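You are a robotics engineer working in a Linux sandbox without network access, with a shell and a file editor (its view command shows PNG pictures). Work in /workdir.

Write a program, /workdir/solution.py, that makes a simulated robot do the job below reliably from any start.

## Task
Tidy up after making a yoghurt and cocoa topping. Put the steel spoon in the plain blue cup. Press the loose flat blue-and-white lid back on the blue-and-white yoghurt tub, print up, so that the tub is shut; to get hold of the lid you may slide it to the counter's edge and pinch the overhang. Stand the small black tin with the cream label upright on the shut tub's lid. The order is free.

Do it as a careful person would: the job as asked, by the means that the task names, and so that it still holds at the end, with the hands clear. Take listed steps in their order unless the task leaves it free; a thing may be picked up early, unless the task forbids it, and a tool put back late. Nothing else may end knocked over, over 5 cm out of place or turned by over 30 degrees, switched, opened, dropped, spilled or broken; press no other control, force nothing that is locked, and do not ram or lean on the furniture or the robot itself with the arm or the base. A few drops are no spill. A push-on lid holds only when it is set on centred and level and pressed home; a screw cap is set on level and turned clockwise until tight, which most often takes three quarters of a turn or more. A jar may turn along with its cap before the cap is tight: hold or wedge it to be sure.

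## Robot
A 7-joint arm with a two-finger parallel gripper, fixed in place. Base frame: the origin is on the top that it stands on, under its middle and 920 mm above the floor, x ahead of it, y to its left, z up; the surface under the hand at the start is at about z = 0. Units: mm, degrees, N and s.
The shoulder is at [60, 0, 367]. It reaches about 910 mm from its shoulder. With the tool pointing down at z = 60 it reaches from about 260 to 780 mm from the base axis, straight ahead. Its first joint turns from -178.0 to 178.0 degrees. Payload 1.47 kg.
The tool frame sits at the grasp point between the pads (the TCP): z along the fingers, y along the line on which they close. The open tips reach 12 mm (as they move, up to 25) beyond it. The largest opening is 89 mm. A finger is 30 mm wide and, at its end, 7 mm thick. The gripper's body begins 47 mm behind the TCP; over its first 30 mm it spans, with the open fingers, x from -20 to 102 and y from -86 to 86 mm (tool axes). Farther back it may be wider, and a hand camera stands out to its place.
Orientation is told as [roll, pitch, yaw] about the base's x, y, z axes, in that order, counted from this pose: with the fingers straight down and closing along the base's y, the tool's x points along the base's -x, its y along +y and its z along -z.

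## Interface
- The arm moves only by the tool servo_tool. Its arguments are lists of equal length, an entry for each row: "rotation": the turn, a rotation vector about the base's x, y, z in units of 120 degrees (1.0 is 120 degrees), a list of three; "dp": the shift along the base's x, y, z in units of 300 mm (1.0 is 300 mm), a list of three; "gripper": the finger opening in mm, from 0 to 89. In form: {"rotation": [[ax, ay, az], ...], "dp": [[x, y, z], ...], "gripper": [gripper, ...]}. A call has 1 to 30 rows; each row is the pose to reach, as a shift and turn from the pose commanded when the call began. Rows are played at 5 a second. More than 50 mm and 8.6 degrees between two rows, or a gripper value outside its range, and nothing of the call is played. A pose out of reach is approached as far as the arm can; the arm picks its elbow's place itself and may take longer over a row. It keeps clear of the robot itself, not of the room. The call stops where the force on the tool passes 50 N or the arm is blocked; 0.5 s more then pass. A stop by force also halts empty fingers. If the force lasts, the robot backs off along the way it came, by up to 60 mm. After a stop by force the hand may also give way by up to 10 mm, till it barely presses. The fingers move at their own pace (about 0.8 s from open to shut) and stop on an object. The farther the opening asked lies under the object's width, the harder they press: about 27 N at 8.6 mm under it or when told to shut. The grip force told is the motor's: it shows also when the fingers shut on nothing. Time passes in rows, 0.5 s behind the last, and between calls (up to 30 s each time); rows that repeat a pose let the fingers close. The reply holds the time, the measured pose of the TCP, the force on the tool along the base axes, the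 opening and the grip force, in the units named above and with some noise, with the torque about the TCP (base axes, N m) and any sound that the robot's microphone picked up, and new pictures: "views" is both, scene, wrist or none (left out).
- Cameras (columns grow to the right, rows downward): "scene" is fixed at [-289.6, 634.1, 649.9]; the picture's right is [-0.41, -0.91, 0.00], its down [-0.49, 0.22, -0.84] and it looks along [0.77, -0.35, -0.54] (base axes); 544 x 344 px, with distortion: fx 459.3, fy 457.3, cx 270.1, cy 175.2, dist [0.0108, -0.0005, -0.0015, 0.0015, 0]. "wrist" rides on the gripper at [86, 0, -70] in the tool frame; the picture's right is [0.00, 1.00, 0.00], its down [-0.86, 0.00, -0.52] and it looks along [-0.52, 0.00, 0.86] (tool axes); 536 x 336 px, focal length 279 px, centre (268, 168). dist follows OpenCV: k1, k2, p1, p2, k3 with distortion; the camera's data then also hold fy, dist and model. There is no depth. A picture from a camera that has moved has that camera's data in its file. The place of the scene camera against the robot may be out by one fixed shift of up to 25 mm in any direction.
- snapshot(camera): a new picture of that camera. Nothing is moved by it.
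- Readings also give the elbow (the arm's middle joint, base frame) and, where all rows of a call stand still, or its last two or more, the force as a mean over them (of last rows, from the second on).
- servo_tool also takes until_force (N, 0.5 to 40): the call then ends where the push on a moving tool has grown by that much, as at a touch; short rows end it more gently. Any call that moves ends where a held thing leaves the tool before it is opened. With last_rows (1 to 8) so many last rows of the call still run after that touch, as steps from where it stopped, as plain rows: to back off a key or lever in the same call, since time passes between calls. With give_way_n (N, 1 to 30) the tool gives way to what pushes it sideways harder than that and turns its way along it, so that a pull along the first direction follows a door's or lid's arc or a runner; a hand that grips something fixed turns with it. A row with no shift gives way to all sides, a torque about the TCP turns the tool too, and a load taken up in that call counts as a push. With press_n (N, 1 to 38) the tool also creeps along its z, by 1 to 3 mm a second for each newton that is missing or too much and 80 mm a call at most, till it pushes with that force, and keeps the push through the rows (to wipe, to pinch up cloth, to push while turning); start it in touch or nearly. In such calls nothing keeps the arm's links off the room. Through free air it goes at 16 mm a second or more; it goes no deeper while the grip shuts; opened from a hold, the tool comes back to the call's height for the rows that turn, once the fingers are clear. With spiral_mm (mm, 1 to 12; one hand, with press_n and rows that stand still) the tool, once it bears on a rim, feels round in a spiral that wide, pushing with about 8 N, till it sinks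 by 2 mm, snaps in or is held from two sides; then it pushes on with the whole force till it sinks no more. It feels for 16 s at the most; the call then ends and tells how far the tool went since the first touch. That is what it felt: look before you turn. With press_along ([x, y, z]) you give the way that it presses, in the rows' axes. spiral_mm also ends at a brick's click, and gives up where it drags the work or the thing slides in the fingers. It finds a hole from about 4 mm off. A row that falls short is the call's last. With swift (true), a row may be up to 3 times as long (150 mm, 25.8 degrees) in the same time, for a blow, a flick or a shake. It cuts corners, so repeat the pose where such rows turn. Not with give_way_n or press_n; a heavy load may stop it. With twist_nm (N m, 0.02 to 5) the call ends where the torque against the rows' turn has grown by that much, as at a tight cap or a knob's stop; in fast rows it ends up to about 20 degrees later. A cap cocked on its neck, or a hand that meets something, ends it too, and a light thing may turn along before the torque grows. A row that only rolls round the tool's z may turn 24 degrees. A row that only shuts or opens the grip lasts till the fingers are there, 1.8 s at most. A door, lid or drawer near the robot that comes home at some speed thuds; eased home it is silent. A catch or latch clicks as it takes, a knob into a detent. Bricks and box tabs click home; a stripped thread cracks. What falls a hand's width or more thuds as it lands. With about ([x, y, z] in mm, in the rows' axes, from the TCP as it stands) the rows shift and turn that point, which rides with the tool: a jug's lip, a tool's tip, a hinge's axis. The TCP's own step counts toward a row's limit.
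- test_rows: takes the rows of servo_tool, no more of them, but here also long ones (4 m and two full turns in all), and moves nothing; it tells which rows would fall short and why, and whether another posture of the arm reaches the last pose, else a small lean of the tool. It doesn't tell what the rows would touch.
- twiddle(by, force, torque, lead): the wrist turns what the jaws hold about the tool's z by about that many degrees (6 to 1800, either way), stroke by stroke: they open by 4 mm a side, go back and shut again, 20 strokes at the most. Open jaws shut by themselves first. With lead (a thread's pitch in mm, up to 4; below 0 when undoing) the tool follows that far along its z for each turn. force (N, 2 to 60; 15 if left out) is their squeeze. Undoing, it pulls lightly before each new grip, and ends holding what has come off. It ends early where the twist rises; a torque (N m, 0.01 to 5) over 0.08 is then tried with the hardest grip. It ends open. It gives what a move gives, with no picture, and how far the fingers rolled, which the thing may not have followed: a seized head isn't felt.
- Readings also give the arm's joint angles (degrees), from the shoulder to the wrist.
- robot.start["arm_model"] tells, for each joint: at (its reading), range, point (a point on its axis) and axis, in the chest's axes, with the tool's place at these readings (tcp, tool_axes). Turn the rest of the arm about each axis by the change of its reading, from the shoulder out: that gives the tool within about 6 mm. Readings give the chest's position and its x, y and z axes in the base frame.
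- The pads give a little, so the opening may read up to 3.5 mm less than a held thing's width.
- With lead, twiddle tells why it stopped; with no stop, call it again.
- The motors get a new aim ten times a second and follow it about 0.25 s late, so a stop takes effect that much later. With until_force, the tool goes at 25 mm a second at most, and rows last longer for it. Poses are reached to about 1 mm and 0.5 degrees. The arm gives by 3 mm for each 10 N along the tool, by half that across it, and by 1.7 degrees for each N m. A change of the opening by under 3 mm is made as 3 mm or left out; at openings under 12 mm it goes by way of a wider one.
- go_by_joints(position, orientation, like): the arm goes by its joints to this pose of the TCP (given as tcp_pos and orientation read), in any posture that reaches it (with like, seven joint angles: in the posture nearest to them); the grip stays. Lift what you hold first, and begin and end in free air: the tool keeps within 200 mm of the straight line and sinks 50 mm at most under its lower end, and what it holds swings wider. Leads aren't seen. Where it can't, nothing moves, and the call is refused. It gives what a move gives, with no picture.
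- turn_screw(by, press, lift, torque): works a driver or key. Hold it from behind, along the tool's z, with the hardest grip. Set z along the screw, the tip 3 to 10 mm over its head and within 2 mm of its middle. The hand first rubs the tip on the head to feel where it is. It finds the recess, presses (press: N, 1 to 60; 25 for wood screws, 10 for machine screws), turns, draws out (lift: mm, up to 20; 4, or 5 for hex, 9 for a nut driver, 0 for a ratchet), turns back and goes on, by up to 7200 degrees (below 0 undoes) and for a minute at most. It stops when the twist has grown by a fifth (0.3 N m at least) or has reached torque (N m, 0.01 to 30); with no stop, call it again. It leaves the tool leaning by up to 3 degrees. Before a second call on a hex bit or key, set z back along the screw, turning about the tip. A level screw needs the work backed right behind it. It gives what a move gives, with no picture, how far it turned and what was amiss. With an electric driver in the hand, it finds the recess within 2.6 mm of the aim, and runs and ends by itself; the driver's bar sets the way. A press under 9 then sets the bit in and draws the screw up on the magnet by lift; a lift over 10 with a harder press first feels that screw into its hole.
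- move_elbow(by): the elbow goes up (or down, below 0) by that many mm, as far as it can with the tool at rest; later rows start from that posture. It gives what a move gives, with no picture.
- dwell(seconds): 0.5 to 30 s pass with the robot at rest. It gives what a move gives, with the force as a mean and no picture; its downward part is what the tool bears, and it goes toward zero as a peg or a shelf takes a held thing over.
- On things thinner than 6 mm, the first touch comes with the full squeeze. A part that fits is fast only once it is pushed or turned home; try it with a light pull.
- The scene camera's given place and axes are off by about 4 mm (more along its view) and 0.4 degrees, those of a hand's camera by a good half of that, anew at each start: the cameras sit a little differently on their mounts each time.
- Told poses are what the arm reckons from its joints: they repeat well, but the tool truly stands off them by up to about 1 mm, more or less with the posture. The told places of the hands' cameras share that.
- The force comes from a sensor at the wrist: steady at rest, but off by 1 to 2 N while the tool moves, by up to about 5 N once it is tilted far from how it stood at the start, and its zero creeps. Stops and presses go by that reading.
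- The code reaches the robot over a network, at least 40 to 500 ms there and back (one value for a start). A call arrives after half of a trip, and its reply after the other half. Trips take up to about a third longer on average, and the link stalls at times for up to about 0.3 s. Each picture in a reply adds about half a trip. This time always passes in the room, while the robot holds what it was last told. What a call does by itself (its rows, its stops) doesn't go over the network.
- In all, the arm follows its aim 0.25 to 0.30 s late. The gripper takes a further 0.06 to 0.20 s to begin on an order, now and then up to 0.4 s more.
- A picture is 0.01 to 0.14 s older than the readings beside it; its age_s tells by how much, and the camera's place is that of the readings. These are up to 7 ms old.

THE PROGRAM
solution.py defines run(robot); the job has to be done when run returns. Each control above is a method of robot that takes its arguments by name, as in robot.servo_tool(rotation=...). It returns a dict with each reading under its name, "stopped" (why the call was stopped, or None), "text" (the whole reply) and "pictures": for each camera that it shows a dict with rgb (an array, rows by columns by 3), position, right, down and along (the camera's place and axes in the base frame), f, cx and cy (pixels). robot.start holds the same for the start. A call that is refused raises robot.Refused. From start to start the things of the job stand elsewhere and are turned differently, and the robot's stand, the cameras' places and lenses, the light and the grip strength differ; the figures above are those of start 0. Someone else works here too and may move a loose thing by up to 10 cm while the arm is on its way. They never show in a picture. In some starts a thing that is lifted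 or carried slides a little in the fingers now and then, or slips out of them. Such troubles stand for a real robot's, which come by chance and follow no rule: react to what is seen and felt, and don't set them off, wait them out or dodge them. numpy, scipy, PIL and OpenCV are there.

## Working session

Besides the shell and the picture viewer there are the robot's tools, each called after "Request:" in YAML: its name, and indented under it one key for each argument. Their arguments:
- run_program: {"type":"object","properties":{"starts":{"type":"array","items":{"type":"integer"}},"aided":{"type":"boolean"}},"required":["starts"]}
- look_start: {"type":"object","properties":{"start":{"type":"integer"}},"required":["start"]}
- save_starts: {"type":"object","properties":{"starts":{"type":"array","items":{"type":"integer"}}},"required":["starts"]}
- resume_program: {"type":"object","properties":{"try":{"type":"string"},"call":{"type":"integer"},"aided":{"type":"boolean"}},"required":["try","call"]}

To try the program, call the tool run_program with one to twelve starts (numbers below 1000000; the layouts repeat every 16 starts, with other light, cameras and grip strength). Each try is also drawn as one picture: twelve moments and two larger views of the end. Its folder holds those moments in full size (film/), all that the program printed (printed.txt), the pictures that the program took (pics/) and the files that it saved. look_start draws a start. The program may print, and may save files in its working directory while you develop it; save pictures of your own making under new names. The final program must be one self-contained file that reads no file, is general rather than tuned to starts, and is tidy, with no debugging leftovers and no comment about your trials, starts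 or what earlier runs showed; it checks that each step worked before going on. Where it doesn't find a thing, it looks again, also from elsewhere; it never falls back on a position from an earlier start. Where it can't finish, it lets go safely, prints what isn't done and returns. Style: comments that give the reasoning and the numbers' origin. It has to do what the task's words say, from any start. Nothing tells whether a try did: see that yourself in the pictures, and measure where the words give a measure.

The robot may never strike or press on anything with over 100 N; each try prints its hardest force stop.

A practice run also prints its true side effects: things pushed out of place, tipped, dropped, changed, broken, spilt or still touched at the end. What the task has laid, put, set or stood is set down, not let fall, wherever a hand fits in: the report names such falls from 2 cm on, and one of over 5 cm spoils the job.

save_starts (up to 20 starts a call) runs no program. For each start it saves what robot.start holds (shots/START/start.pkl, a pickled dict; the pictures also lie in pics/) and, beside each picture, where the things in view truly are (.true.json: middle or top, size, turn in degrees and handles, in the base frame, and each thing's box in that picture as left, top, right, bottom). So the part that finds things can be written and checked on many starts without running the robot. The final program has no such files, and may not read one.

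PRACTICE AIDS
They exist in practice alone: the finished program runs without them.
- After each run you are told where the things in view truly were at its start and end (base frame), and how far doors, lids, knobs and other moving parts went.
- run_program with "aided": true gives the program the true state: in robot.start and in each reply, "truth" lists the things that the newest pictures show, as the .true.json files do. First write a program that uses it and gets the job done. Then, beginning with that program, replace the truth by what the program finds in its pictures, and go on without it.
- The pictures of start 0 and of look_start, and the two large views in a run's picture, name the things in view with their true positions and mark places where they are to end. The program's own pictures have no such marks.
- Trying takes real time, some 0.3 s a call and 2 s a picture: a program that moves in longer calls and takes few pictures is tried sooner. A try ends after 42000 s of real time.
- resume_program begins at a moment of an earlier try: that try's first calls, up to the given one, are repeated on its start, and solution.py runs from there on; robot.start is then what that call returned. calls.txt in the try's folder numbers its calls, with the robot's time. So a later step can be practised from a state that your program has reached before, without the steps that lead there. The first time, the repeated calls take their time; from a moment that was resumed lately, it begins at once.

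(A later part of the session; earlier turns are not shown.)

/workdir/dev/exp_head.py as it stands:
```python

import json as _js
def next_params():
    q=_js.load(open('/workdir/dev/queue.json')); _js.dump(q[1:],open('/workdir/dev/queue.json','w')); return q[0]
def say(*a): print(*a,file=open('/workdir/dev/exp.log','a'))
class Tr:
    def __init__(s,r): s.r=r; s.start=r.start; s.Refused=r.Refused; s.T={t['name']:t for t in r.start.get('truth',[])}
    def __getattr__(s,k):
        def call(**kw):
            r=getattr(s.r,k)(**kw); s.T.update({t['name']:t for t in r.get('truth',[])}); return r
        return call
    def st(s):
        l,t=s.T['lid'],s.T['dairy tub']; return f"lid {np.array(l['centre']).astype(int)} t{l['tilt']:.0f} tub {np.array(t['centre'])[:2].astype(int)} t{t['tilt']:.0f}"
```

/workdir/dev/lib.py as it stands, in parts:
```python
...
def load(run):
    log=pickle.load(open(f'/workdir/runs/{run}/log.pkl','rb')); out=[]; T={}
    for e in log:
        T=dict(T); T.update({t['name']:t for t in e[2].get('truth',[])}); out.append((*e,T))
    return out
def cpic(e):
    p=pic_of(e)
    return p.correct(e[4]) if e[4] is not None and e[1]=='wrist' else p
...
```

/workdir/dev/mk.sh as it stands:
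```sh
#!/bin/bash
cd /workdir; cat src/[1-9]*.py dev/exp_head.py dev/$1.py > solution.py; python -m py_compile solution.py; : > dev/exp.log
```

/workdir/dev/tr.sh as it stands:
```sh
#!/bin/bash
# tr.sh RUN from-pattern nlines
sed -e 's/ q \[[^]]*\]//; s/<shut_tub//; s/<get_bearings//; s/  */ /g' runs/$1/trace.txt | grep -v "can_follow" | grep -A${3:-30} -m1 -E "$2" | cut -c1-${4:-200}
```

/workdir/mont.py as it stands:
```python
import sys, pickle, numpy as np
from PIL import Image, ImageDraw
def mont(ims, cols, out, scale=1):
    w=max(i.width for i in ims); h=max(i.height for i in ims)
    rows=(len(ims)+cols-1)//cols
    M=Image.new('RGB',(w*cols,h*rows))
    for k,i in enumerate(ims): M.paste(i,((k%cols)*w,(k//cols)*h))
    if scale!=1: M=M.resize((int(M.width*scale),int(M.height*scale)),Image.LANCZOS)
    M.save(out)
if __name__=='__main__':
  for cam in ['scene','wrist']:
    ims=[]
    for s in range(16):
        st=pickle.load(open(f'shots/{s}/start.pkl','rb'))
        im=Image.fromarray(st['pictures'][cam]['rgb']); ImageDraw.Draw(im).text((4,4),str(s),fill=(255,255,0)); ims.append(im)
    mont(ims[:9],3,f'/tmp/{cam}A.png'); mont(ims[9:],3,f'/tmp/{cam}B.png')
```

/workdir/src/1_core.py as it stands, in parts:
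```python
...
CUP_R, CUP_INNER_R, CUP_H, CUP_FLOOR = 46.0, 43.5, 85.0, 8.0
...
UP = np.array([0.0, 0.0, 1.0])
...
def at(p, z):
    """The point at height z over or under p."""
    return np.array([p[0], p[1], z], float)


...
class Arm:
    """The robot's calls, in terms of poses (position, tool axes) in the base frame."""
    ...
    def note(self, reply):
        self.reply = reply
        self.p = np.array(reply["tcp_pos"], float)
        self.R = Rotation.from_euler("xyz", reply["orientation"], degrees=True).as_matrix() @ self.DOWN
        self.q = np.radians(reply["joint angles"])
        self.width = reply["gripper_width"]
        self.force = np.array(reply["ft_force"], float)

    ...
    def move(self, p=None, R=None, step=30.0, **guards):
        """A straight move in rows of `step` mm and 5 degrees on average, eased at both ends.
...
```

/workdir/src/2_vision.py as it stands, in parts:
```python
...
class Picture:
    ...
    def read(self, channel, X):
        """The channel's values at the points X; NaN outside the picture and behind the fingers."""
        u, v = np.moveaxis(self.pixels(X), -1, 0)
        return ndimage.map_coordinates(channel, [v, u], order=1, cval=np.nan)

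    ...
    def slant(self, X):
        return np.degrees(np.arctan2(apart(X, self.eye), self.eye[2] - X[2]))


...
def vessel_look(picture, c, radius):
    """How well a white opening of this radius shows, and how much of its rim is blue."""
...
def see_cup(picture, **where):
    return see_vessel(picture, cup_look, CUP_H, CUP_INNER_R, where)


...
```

Request:
resume_program:
  try: "035_start38"
  call: 75
  aided: true

```text
start 38: the program ran to its end; ended at 205 s after 14 calls; force stops 0; side effects: none; picture: runs/045_start38/film.png
truly, at the start (base frame, mm): cupping spoon middle [318.0, 356.0, 7.0], turned 86.0 degrees; bean cup middle [455.0, 466.0, 43.0], turned -175.0 degrees; dairy tub middle [430.0, 741.0, 55.0], turned 41.0 degrees; cocoa tin middle [580.0, 424.0, 43.0], turned 10.0 degrees; lid middle [330.0, 533.0, 5.0], turned -90.0 degrees; kettle lid middle [616.0, 97.0, 215.0], turned to -0.0 degrees (shut 0.0, open 82.0); kettle middle [625.0, 70.0, 114.0], turned -70.0 degrees; kettle switch middle [542.0, 15.0, 38.0], turned to -0.0 degrees (shut 0.0, open 14.0); cocoa tin lid middle [580.0, 424.0, 100.0], turned 10.0 degrees; kettle base middle [614.0, 100.0, 12.0], turned -70.0 degrees; coffee box middle [750.0, 303.0, 85.0], turned -98.0 degrees
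truly, at the end (base frame, mm): cupping spoon middle [318.0, 356.0, 7.0], turned 86.0 degrees; bean cup middle [455.0, 466.0, 43.0], turned -175.0 degrees; cocoa tin middle [580.0, 424.0, 43.0], turned 10.0 degrees; lid middle [430.0, 741.0, 108.0], turned -74.0 degrees; recipe block middle [750.0, 780.0, 95.0], turned -90.0 degrees; cocoa tin lid middle [580.0, 424.0, 100.0], turned 10.0 degrees
truly, parts that move: kettle lid turns from 0 (shut) to 82 (open) degrees: -0 at the start, -0 to -0 on the way, -0 at the end; kettle switch turns from 0 (shut) to 14 (open) degrees: -0 at the start, -0 to -0 on the way, -0 at the end
```

```bash
cd /workdir; cat dev/exp.log
```

```text
== {'spiral': 6, 'n': 4}
touch    [0. 0. 0.] F [ 0.3 -0.2 -0.3] lid [433 744 112] t6 tub [430 741] t0   the force on the tool changed by as much as was aske
spiral   [ 4.2  2.8 -2.5] F [ 2.4 -2.   3.9] lid [429 743 110] t1 tub [429 742] t1  
192.8  the first touch: [3.8, 2.3, -2.4]
chest position: [0.1, -0.1, 366.9]
chest axes: [[1.0, 0.0, 0.0001], [0.0, 1.0, 0.0001], [-0.0001, -0.0001, 1.0]]
10       [ 3.7  2.5 -3.5] F [ 1.3 -1.4  8.5] lid [429 742 109] t0 tub [430 741] t0  
15       [ 3.8  1.7 -4.7] F [ 0.3 -2.  14. ] lid [430 741 108] t0 tub [430 741] t0 snap 
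20       [ 3.7  1.5 -4.9] F [ 0.5 -1.6 19.1] lid [430 741 108] t0 tub [430 741] t0  
25       [ 3.6  1.3 -5. ] F [ 0.1 -2.3 24.2] lid [430 741 108] t0 tub [430 741] t0  
30       [ 3.2  1.3 -4.4] F [-0.2 -0.3  3. ] lid [430 741 108] t0 tub [430 741] t0   the arm was blocked; the commanded pose is now the m
up       [ 2.6  1.2 23.9] F [ 0.3 -0.1 -0.7] lid [430 741 108] t0 tub [430 741] t0  
== {'spiral': 8, 'n': 3}
touch    [0. 0. 0.] F [ 0.1 -0.5 -0.2] lid [435 745 112] t7 tub [429 741] t0   the force on the tool changed by as much as was aske
spiral   [ 0.4  0.9 -3.5] F [0.  0.  1.5] lid [430 741 109] t0 tub [429 741] t0  
193.0  the first touch: [0.3, 0.5, -3.0]
chest position: [0.1, -0.1, 366.9]
chest axes: [[1.0, 0.0, 0.0], [0.0, 1.0, 0.0001], [0.0, -0.0001, 1.0]]
10       [ 0.3  1.3 -4. ] F [-1.5 -2.4  9.7] lid [430 741 109] t0 tub [429 741] t0  
15       [-0.2  0.3 -5.1] F [-0.1 -1.4 14. ] lid [429 741 108] t0 tub [429 741] t0 snap 
20       [-0.3  0.1 -5.2] F [-0.8 -2.1 19.2] lid [429 741 108] t0 tub [429 741] t0  
25       [-0.4 -0.2 -5.4] F [-0.1 -2.4 24.6] lid [429 741 108] t0 tub [429 741] t0  
30       [-0.6 -0.5 -5. ] F [-0.3 -1.3  2.6] lid [429 741 108] t0 tub [429 741] t0   the arm was blocked; the commanded pose is now the m
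up       [-0.7 -0.7 23.1] F [ 0.4 -0.3 -0.9] lid [429 741 108] t0 tub [429 741] t0  
== {'spiral': 6, 'n': 3}
touch    [0. 0. 0.] F [ 0.5 -0.2  0.4] lid [429 740 112] t4 tub [430 741] t0   the force on the tool changed by as much as was aske
spiral   [-3.2  4.5 -3. ] F [ 0.  -0.7  2.1] lid [431 741 109] t0 tub [430 741] t0  
192.8  the first touch: [-3.4, 4.4, -2.7]
chest position: [0.1, -0.1, 366.9]
chest axes: [[1.0, 0.0, 0.0], [0.0, 1.0, 0.0001], [0.0, -0.0001, 1.0]]
10       [-3.2  4.5 -3.5] F [-0.7 -3.3  9.5] lid [431 742 109] t0 tub [430 741] t0  
15       [-3.8  3.7 -4.6] F [ 0.1 -2.5 14.4] lid [430 741 108] t0 tub [430 741] t0 snap 
20       [-4.1  3.5 -4.8] F [ 1.4  0.8 17.9] lid [430 741 108] t0 tub [430 741] t0  
25       [-4.1  3.3 -4.9] F [ 0.1 -0.8 23.9] lid [430 741 108] t0 tub [430 741] t0  
30       [-4.3  2.8 -4.6] F [ 0.2 -1.4  2.4] lid [430 741 108] t0 tub [430 741] t0   the arm was blocked; the commanded pose is now the m
up       [-4.4  2.5 23.5] F [ 0.5  0.2 -0.8] lid [430 741 108] t0 tub [430 741] t0  
```

```bash
cd /workdir; tail -3 runs/041_start38/calls.txt; cat > dev/exp4.py <<'EOF'
def run(robot):
    robot=Tr(robot); say('==')
    a=Arm(robot); a.opening=0.0; p0=a.p.copy()
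    def st(tag): say(f"{tag:8s} {(a.p-p0).round(1)} F {a.force}",robot.st(),a.reply.get('heard',''),(a.reply['stopped'] or '')[17:70])
    def call(n,d=(0,0,0),**kw):
        a.note(robot.servo_tool(rotation=[[0,0,0]]*n,dp=[(np.array(d)*(i+1)/n/300).tolist() for i in range(n)],gripper=[0.0]*n,**kw))
    for f in (3,10,15,20,25,3):
        call(6,press_n=f,press_along=[0,0,-1],give_way_n=1); st(str(f))
    a.move(a.p+30*UP); st('up')
EOF
dev/mk.sh exp4; grep -n "servo_tool" runs/041_start38/calls.txt | tail -4
```

```text
82 175.7 s servo_tool
83 184.4 s servo_tool
84 185.7 s servo_tool
81:81 173.6 s servo_tool
82:82 175.7 s servo_tool
83:83 184.4 s servo_tool
84:84 185.7 s servo_tool
```

Request:
resume_program:
  try: "041_start38"
  call: 83
  aided: true

```text
start 38: the program ran to its end; ended at 199 s after 7 calls; force stops 0; side effects: none; picture: runs/046_start38/film.png
truly, at the start (base frame, mm): cupping spoon middle [318.0, 356.0, 7.0], turned 86.0 degrees; bean cup middle [455.0, 466.0, 43.0], turned -175.0 degrees; dairy tub middle [430.0, 741.0, 55.0], turned 41.0 degrees; cocoa tin middle [580.0, 424.0, 43.0], turned 10.0 degrees; lid middle [330.0, 533.0, 5.0], turned -90.0 degrees; kettle lid middle [616.0, 97.0, 215.0], turned to -0.0 degrees (shut 0.0, open 82.0); kettle middle [625.0, 70.0, 114.0], turned -70.0 degrees; kettle switch middle [542.0, 15.0, 38.0], turned to -0.0 degrees (shut 0.0, open 14.0); cocoa tin lid middle [580.0, 424.0, 100.0], turned 10.0 degrees; kettle base middle [614.0, 100.0, 12.0], turned -70.0 degrees; coffee box middle [750.0, 303.0, 85.0], turned -98.0 degrees
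truly, at the end (base frame, mm): cupping spoon middle [318.0, 356.0, 7.0], turned 86.0 degrees; bean cup middle [455.0, 466.0, 43.0], turned -175.0 degrees; cocoa tin middle [580.0, 424.0, 43.0], turned 10.0 degrees; lid middle [430.0, 741.0, 109.0], turned -65.0 degrees; recipe block middle [750.0, 780.0, 95.0], turned -90.0 degrees; cocoa tin lid middle [580.0, 424.0, 100.0], turned 10.0 degrees
truly, parts that move: kettle lid turns from 0 (shut) to 82 (open) degrees: -0 at the start, -0 to -0 on the way, -0 at the end; kettle switch turns from 0 (shut) to 14 (open) degrees: -0 at the start, -0 to -0 on the way, -0 at the end
```

```bash
cd /workdir; cat dev/exp.log
```

```text
==
3        [ 0.   0.  -0.1] F [ 0.2 -1.4  2.9] lid [430 740 109] t0 tub [430 740] t0  
10       [-0.1 -0.3 -0.3] F [1.2 0.9 8. ] lid [430 740 109] t0 tub [430 740] t0  
15       [-0.3 -0.4 -0.7] F [ 0.6 -2.2 14.4] lid [430 740 109] t0 tub [430 740] t0  
20       [-0.5 -0.8 -0.8] F [ 1.8  0.8 17.9] lid [430 740 109] t0 tub [430 740] t0  
25       [-0.5 -1.  -1. ] F [ 1.9  0.2 24. ] lid [430 740 109] t0 tub [430 740] t0  
3        [-1.4 -3.4  0. ] F [1.8 2.6 5.5] lid [429 738 110] t1 tub [430 739] t1  
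up       [-1.7 -6.  23.4] F [ 0.9 -0.1 -0.5] lid [430 741 109] t0 tub [430 741] t0  
```

```bash
cd /workdir; grep -n -B7 "RECOVER" runs/033_start35/trace.txt | sed -e 's/ q \[[^]]*\]//; s/<shut_tub//; s/  */ /g' | cut -c1-190; echo; grep -n -B6 "RECOVER" runs/033_start33/trace.txt | sed -e 's/ q \[[^]]*\]//; s/<shut_tub//; s/  */ /g' | cut -c1-190 | head -24;  dev/tr.sh 033_start33 "^86 " 6 190
```

```text
97- seen tub [821.3 216. 109. ] 1.00 err [ 1.3 -1. ]
98-68 move<visit<cover_tub t 140.7 [767.1, 242.4, 146.9] F [0.1, 0.3, 0.0] w 9.6 [lid [823 215 138] tilt 7 yaw -114.0]
99-69 cover_tub PIC 22 [lid [823 216 138] tilt 7 yaw -114.0]
100- hold [-1.1 -0.8 63.2] 1.0 ('err', array([ 0.5, -0.9, 0. ]))
101- seen tub [821.2 215.7 109. ] 1.00 err [ 1.2 -1.3]
102-70 move<visit<cover_tub t 142.2 [768.1, 241.3, 146.3] F [0.0, 0.4, 0.1] w 9.6 [lid [824 215 138] tilt 7 yaw -114.0]
103-71 feel<creep<cover_tub t 144.7 [768.8, 241.9, 130.2] F [0.2, 0.4, 0.4] w 9.6 stopped in row 7: the force on the tool changed by as much a [lid [825 215 122] tilt 7 yaw -114.0]
104: RECOVER <run_path>.Trouble: the hand met something on its way
--
136-96 move<visit<stow_spoon t 192.4 [528.8, 87.6, 26.3] F [0.1, 0.4, -0.4] w 30.0 
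137-97 grip<take<stow_spoon t 194.0 [528.9, 87.6, 26.3] F [0.3, 0.6, -0.5] w 4.1 [cupping spoon [511 54 7] tilt 0 yaw -118.0]
138-98 move<visit<stow_spoon t 197.2 [528.5, 87.3, 260.7] F [0.2, 0.1, -0.6] w 4.1 [cupping spoon [511 54 242] tilt 1 yaw -117.0]
139-99 can_follow<carry<stow_spoon every row is in reach
140-100 move<visit<carry<stow_spoon t 204.5 [533.8, 49.8, 259.1] F [0.3, 0.5, -0.7] w 4.1 [cupping spoon [533 57 217] tilt 54 yaw 83.0]
141-101 move<visit<carry<stow_spoon t 206.1 [534.0, 48.8, 260.7] F [0.1, 0.6, -0.7] w 4.1 [cupping spoon [535 55 219] tilt 54 yaw 75.0]
142-102 glance<stow_spoon PIC 26 
143: RECOVER <run_path>.Trouble: the cup is not where it was
--
148-107 feel<leave<recover t 229.9 [529.5, 87.3, 140.8] F [0.4, 0.3, -0.6] w 4.1 [cupping spoon [512 54 122] tilt 1 yaw -117.0]
149-108 feel<leave<recover t 236.8 [529.1, 88.0, 79.5] F [0.2, 0.3, -0.6] w 4.1 [cupping spoon [511 54 60] tilt 1 yaw -117.0]
150-109 feel<leave<recover t 243.0 [529.6, 87.7, 26.9] F [0.3, 0.4, -0.6] w 4.1 [cupping spoon [512 54 8] tilt 1 yaw -117.0]
151-110 grip<leave<recover t 244.7 [529.6, 87.7, 26.9] F [0.2, 0.4, -0.3] w 30.0 [cupping spoon [512 54 7] tilt 0 yaw -117.0]
152-111 move<leave<recover t 245.8 [528.1, 87.3, 51.6] F [0.0, 0.1, -0.3] w 30.0 
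153-112 move<leave<recover t 247.5 [525.3, 78.9, 170.2] F [0.2, 0.3, -0.2] w 30.0 
154-113 move<leave<recover t 249.3 [524.8, 78.6, 309.6] F [0.0, 0.5, 0.1] w 30.0 
155: RECOVER <run_path>.Trouble: the tub is not shut
--
185- seen tub [821.4 216. 109. ] 1.00 err [ 1.4 -1. ]
186-135 move<visit<cover_tub t 292.3 [769.2, 242.9, 146.0] F [0.3, 0.1, 0.1] w 9.6 [lid [824 215 137] tilt 7 yaw -114.0]
187-136 cover_tub PIC 32 [lid [824 215 138] tilt 7 yaw -114.0]
188- hold [-2.4 -1.2 62.4] 1.5 ('err', array([ 0.4, -0.2, -0.2]))
189- seen tub [821.5 215.8 109. ] 1.00 err [ 1.5 -1.2]
190-137 move<visit<cover_tub t 293.8 [769.2, 241.8, 146.7] F [-0.1, 0.0, -0.2] w 9.1 
191-138 feel<creep<cover_tub t 296.4 [769.5, 243.2, 130.1] F [0.3, 0.4, 0.8] w 9.1 stopped in row 7: the force on the tool changed by as much a [dairy tub [821 217 55] tilt 0 yaw 177.0] [lid
192: RECOVER <run_path>.Trouble: the hand met something on its way
--
236-175 move<leave<let_go<stow_spoon t 374.7 [602.8, -37.2, 310.8] F [0.4, 0.4, -0.4] w 30.0 
237-176 jump<view<find<spoon_in_cup<stow_spoon t 376.6 [580.9, -28.2, 315.0] F [0.0, 0.3, -0.6] w 30.0 
238-177 grip<view<find<spoon_in_cup<stow_spoon t 378.6 [581.2, -29.0, 315.8] F [0.1, 0.3, -0.1] w 88.8 
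239-178 view<find<spoon_in_cup<stow_spoon PIC 37 
240- seen lid [587.9 200.6 9.5] 0.63 err [ 1.9 -0.4]
241- seen cup [595.9 -63.3 85. ] 0.86 err [ 0.9 -0.3]
242- seen cup [595.9 -63.3 85. ] 0.86 err [ 0.9 -0.3]
243: RECOVER <run_path>.Trouble: the tub is not shut

247-183 glance<stow_spoon PIC 31 
248- seen spoon [480.7 400.1 6. ] 1.00 err [-1. -1.3]
249-184 move<visit<stow_spoon t 344.9 [389.7, 353.0, 52.1] F [0.7, 0.0, 0.0] w 30.0 [cupping spoon [424 325 7] tilt 0 yaw 12.0]
250-185 feel<stow_spoon t 348.8 [388.9, 353.5, 25.0] F [0.4, -0.1, 0.5] w 30.0 stopped in row 15: the force on the tool changed by as much [cupping spoon [424 311 7] tilt 0 yaw 10.0]
251-186 move<visit<stow_spoon t 349.7 [388.7, 353.2, 26.0] F [0.4, -0.6, 0.0] w 30.0 
252-187 grip<take<stow_spoon t 351.5 [388.7, 353.0, 26.0] F [-0.1, -0.4, -0.2] w 0.0 
253: RECOVER <run_path>.Trouble: the fingers did not close on the spoon
254-188 move<leave<recover t 354.2 [372.0, 335.0, 310.0] F [0.3, -0.6, -0.3] w 0.0 
255: RECOVER <run_path>.Trouble: the tub is not shut
--
303-226 jump<view<survey<find t 444.5 [356.7, 372.2, 395.4] F [0.5, -0.5, 0.1] w 88.8 
304-227 view<survey<find PIC 50 
305- seen tub [473.8 522.3 109. ] 0.75 err [-0.2 -0.7]
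306- seen tin [750.6 418.1 115. ] 0.94 err [ 0.6 -0.9]
307- seen spoon [488.6 319.6 6. ] 0.96 err [-1.4 -3.1]
308- seen cup [612.8 500.8 85. ] 0.91 err [ 0.8 -1.2]
309: RECOVER <run_path>.Trouble: the lid is nowhere to be seen
--
341-251 jump<view<find<spoon_in_cup<stow_spoon t 520.9 [583.2, 475.2, 315.8] F [0.5, -0.5, -0.1] w 30.0 
342-252 grip<view<find<spoon_in_cup<stow_spoon t 522.8 [583.4, 475.0, 315.5] F [0.4, -0.2, 0.0] w 88.3 
343-253 view<find<spoon_in_cup<stow_spoon PIC 55 
344- seen tin [750.3 418.2 115. ] 0.93 err [ 0.3 -0.8]
345- seen cup [612.7 501.2 85. ] 0.88 err [ 0.7 -0.8]
346- seen cup [612.7 501.2 85. ] 0.88 err [ 0.7 -0.8]
86 feel<press_lid t 165.9 [466.2, 504.3, 145.2] F [0.0, -0.4, 0.7] w 0.0 stopped in row 6: the force on the tool changed by as much a 
87 press_lid t 168.2 [467.5, 505.9, 144.0] F [0.0, -0.8, 13.7] w 0.0 [lid [464 503 112] tilt 7 yaw -90.0]
88 press_lid t 170.6 [467.8, 506.2, 143.8] F [-0.1, -0.9, 24.8] w 0.0 [lid [464 504 112] tilt 7 yaw -90.0]
89 press_lid t 172.9 [467.7, 506.5, 143.5] F [-0.1, -0.4, 31.1] w 0.0 [lid [463 504 112] tilt 7 yaw -90.0]
90 press_lid t 175.3 [468.5, 507.4, 143.1] F [-0.5, -0.6, 38.0] w 0.0 
91 move<press_lid t 176.4 [459.5, 495.5, 143.8] F [0.0, 0.2, -0.4] w 0.0 [dairy tub [471 509 55] tilt 0 yaw 1.0] [lid [458 506 112] tilt 8 yaw -91.0]
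92 move<leave<press_lid t 177.8 [450.6, 492.9, 211.7] F [0.2, -0.3, 0.0] w 0.0 
```

```bash
cd /workdir; python - <<'EOF'
exec(open('dev/lib.py').read())
from mont import mont
from PIL import Image
ims=[]
for run,idx in (('033_start33',(20,22)),('033_start37',(20,22))):
    L=load(run)
    for i in idx: ims.append(Image.fromarray(L[i][2]['pictures']['wrist']['rgb']))
mont(ims,2,'/tmp/a.png',1.2)
EOF
```

```text
(no output)
```

View /tmp/a.png

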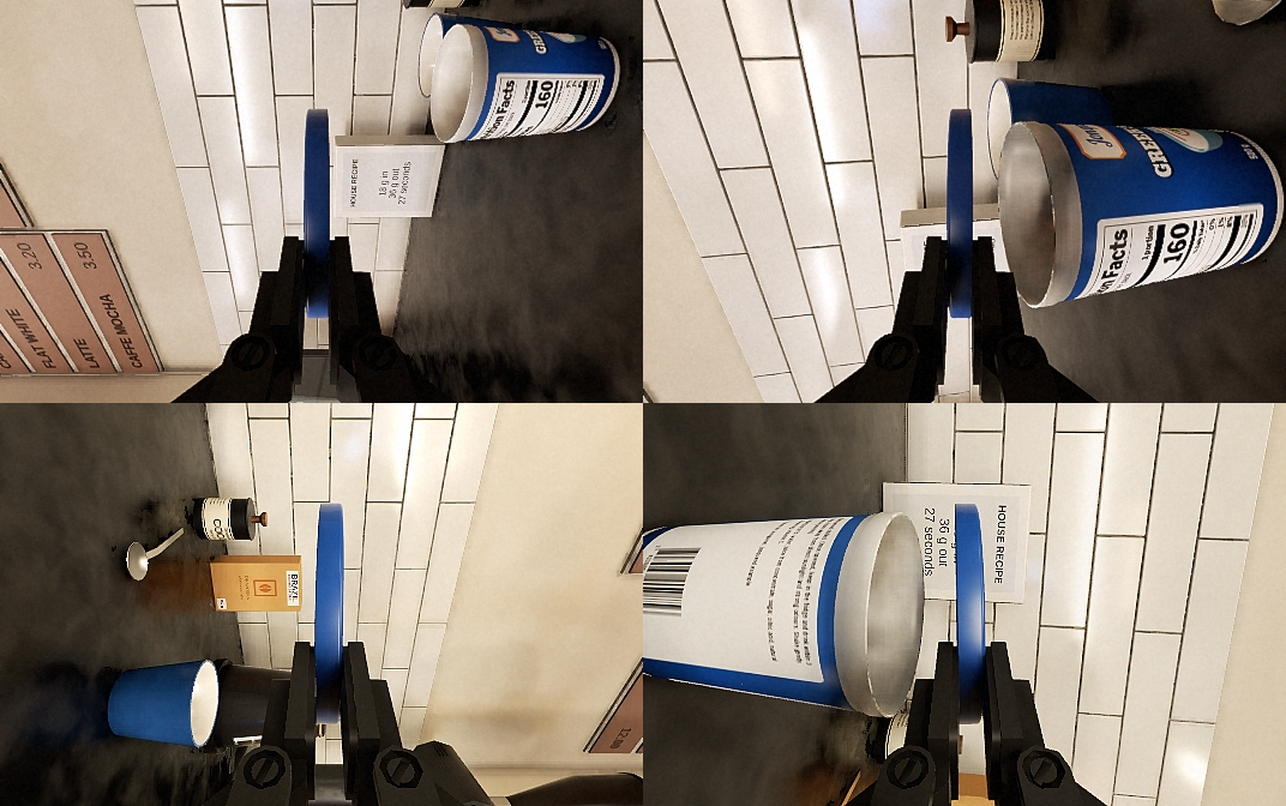

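```bash
cd /workdir; python - <<'EOF'
exec(open('dev/lib.py').read())
from mont import mont
from PIL import Image
ims=[]
for run in ('033_start35','033_start36','033_start37','033_start38','033_start39','033_start33'):
    L=load(run)
    for i,e in enumerate(L):
        if 'glance<stow' in e[0] and e[3]['gripper_width']<10:
            pic=cpic(e); cup=at(e[5]['bean cup']['centre'],CUP_H)
            print(run,i,[(round(s.score,2),(s.p-cup).round(1)) for s in see_cup(pic,near=cup,within=130)],vessel_look(pic,cup[None],CUP_INNER_R),round(pic.slant(cup)))
            ims.append(Image.fromarray(e[2]['pictures']['wrist']['rgb']))
mont(ims[:6],3,'/tmp/a.png',0.8)
EOF
```

```text
033_start35 26 [] (array([0.]), array([0.69789287])) 25
033_start35 36 [] (array([0.]), array([0.77121371])) 25
033_start36 27 [(np.float64(0.97), array([0.9, 0.4, 0. ]))] (array([0.86732815]), array([0.92278578])) 29
033_start37 45 [(np.float64(0.79), array([ 1.6, -1.9,  0. ]))] (array([0.87031005]), array([0.85324019])) 25
033_start38 27 [(np.float64(0.93), array([-0.2, -1.1,  0. ]))] (array([0.90608901]), array([0.7721823])) 25
033_start39 36 [(np.float64(0.73), array([ 0.3, -1.3,  0. ]))] (array([0.85898347]), array([0.57771327])) 29
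033_start33 54 [(np.float64(0.94), array([-0.5, -1.2,  0. ]))] (array([0.93136597]), array([0.93276011])) 25
```

View /tmp/a.png

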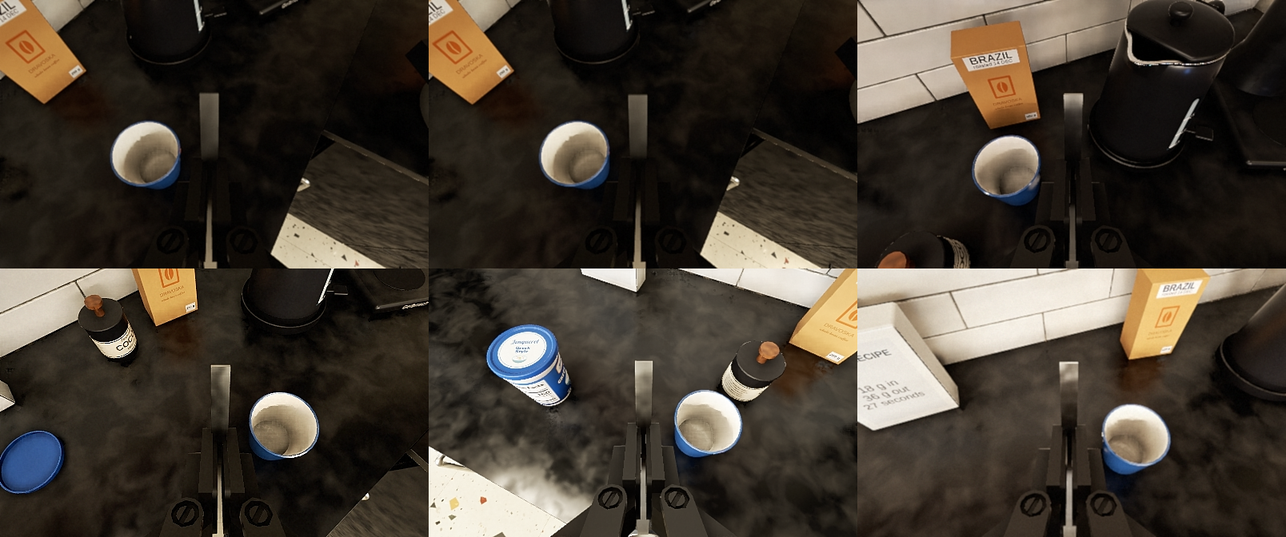

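```bash
cd /workdir; cat dev/ev1.py; python - <<'EOF'
exec(open('dev/lib.py').read())
for run in ('033_start35','033_start36','033_start37','033_start39','030_start32'):
    L=load(run); out={}
    for q in (90,96,98.5,99.5):
        c=[]
        for e in L:
            if e[1]!='wrist': continue
            rgb=np.asarray(e[2]['pictures']['wrist']['rgb'],np.float32)/255
            cast=np.median(rgb[rgb.min(2)>=np.percentile(rgb.min(2),q)],0)+.01; c.append((cast[2]-cast[0])/(cast[2]+cast[0]))
        out[q]=np.percentile(c,[0,10,50,90,100]).round(2).tolist()
    print(run,out)
EOF
```

```text
from lib import *
import time
close=dict(lid=0,spoon=5,cup=6,tin=7,tub=8)
names=sys.argv[1:] or list(SEE)
for n in names:
    t0=time.time(); print('==',n)
    for s,log,T in surveys():
        p=true_place(T,n); good=[]; bad=(0,None); err=None
        for i,e in enumerate(log):
            P=pic_of(e); g=0
            for x in SEE[n](P):
                if apart(x.p,p)<14:
                    if x.score>g:
                        g=x.score
                        if i==close[n]: err=(x.p-p)[:2].round(1)
                elif x.score>bad[0]: bad=(round(x.score,2),i,P.pixels(x.p).round(),round(apart(x.p,p)))
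            good.append(g)
        print(s,'survey',' '.join('%.2f'%g for g in good[:5]),'close %.2f'%good[close[n]],err,'false',*bad)
    print(round((time.time()-t0)/144,2),'s/pic')
033_start35 {90: [-0.25, -0.09, -0.06, -0.04, -0.04], 96: [-0.1, -0.07, -0.04, -0.03, -0.02], 98.5: [-0.08, -0.06, -0.04, -0.02, 0.0], 99.5: [-0.06, -0.04, -0.03, -0.01, 0.0]}
033_start36 {90: [-0.13, -0.1, -0.07, -0.05, 0.01], 96: [-0.09, -0.07, -0.06, -0.05, -0.05], 98.5: [-0.07, -0.06, -0.05, -0.04, -0.04], 99.5: [-0.07, -0.06, -0.04, -0.03, -0.02]}
033_start37 {90: [-0.11, -0.08, -0.06, -0.05, -0.03], 96: [-0.08, -0.06, -0.04, -0.03, -0.01], 98.5: [-0.07, -0.05, -0.04, -0.02, -0.01], 99.5: [-0.06, -0.05, -0.03, -0.0, 0.0]}
033_start39 {90: [-0.12, -0.05, -0.04, -0.03, -0.03], 96: [-0.06, -0.04, -0.03, -0.01, -0.0], 98.5: [-0.04, -0.03, -0.02, -0.01, 0.0], 99.5: [-0.03, -0.03, -0.02, -0.0, 0.0]}
030_start32 {90: [-0.24, -0.13, -0.1, -0.08, -0.06], 96: [-0.13, -0.1, -0.08, -0.07, -0.04], 98.5: [-0.11, -0.09, -0.07, -0.04, -0.01], 99.5: [-0.09, -0.08, -0.05, -0.03, 0.0]}
```

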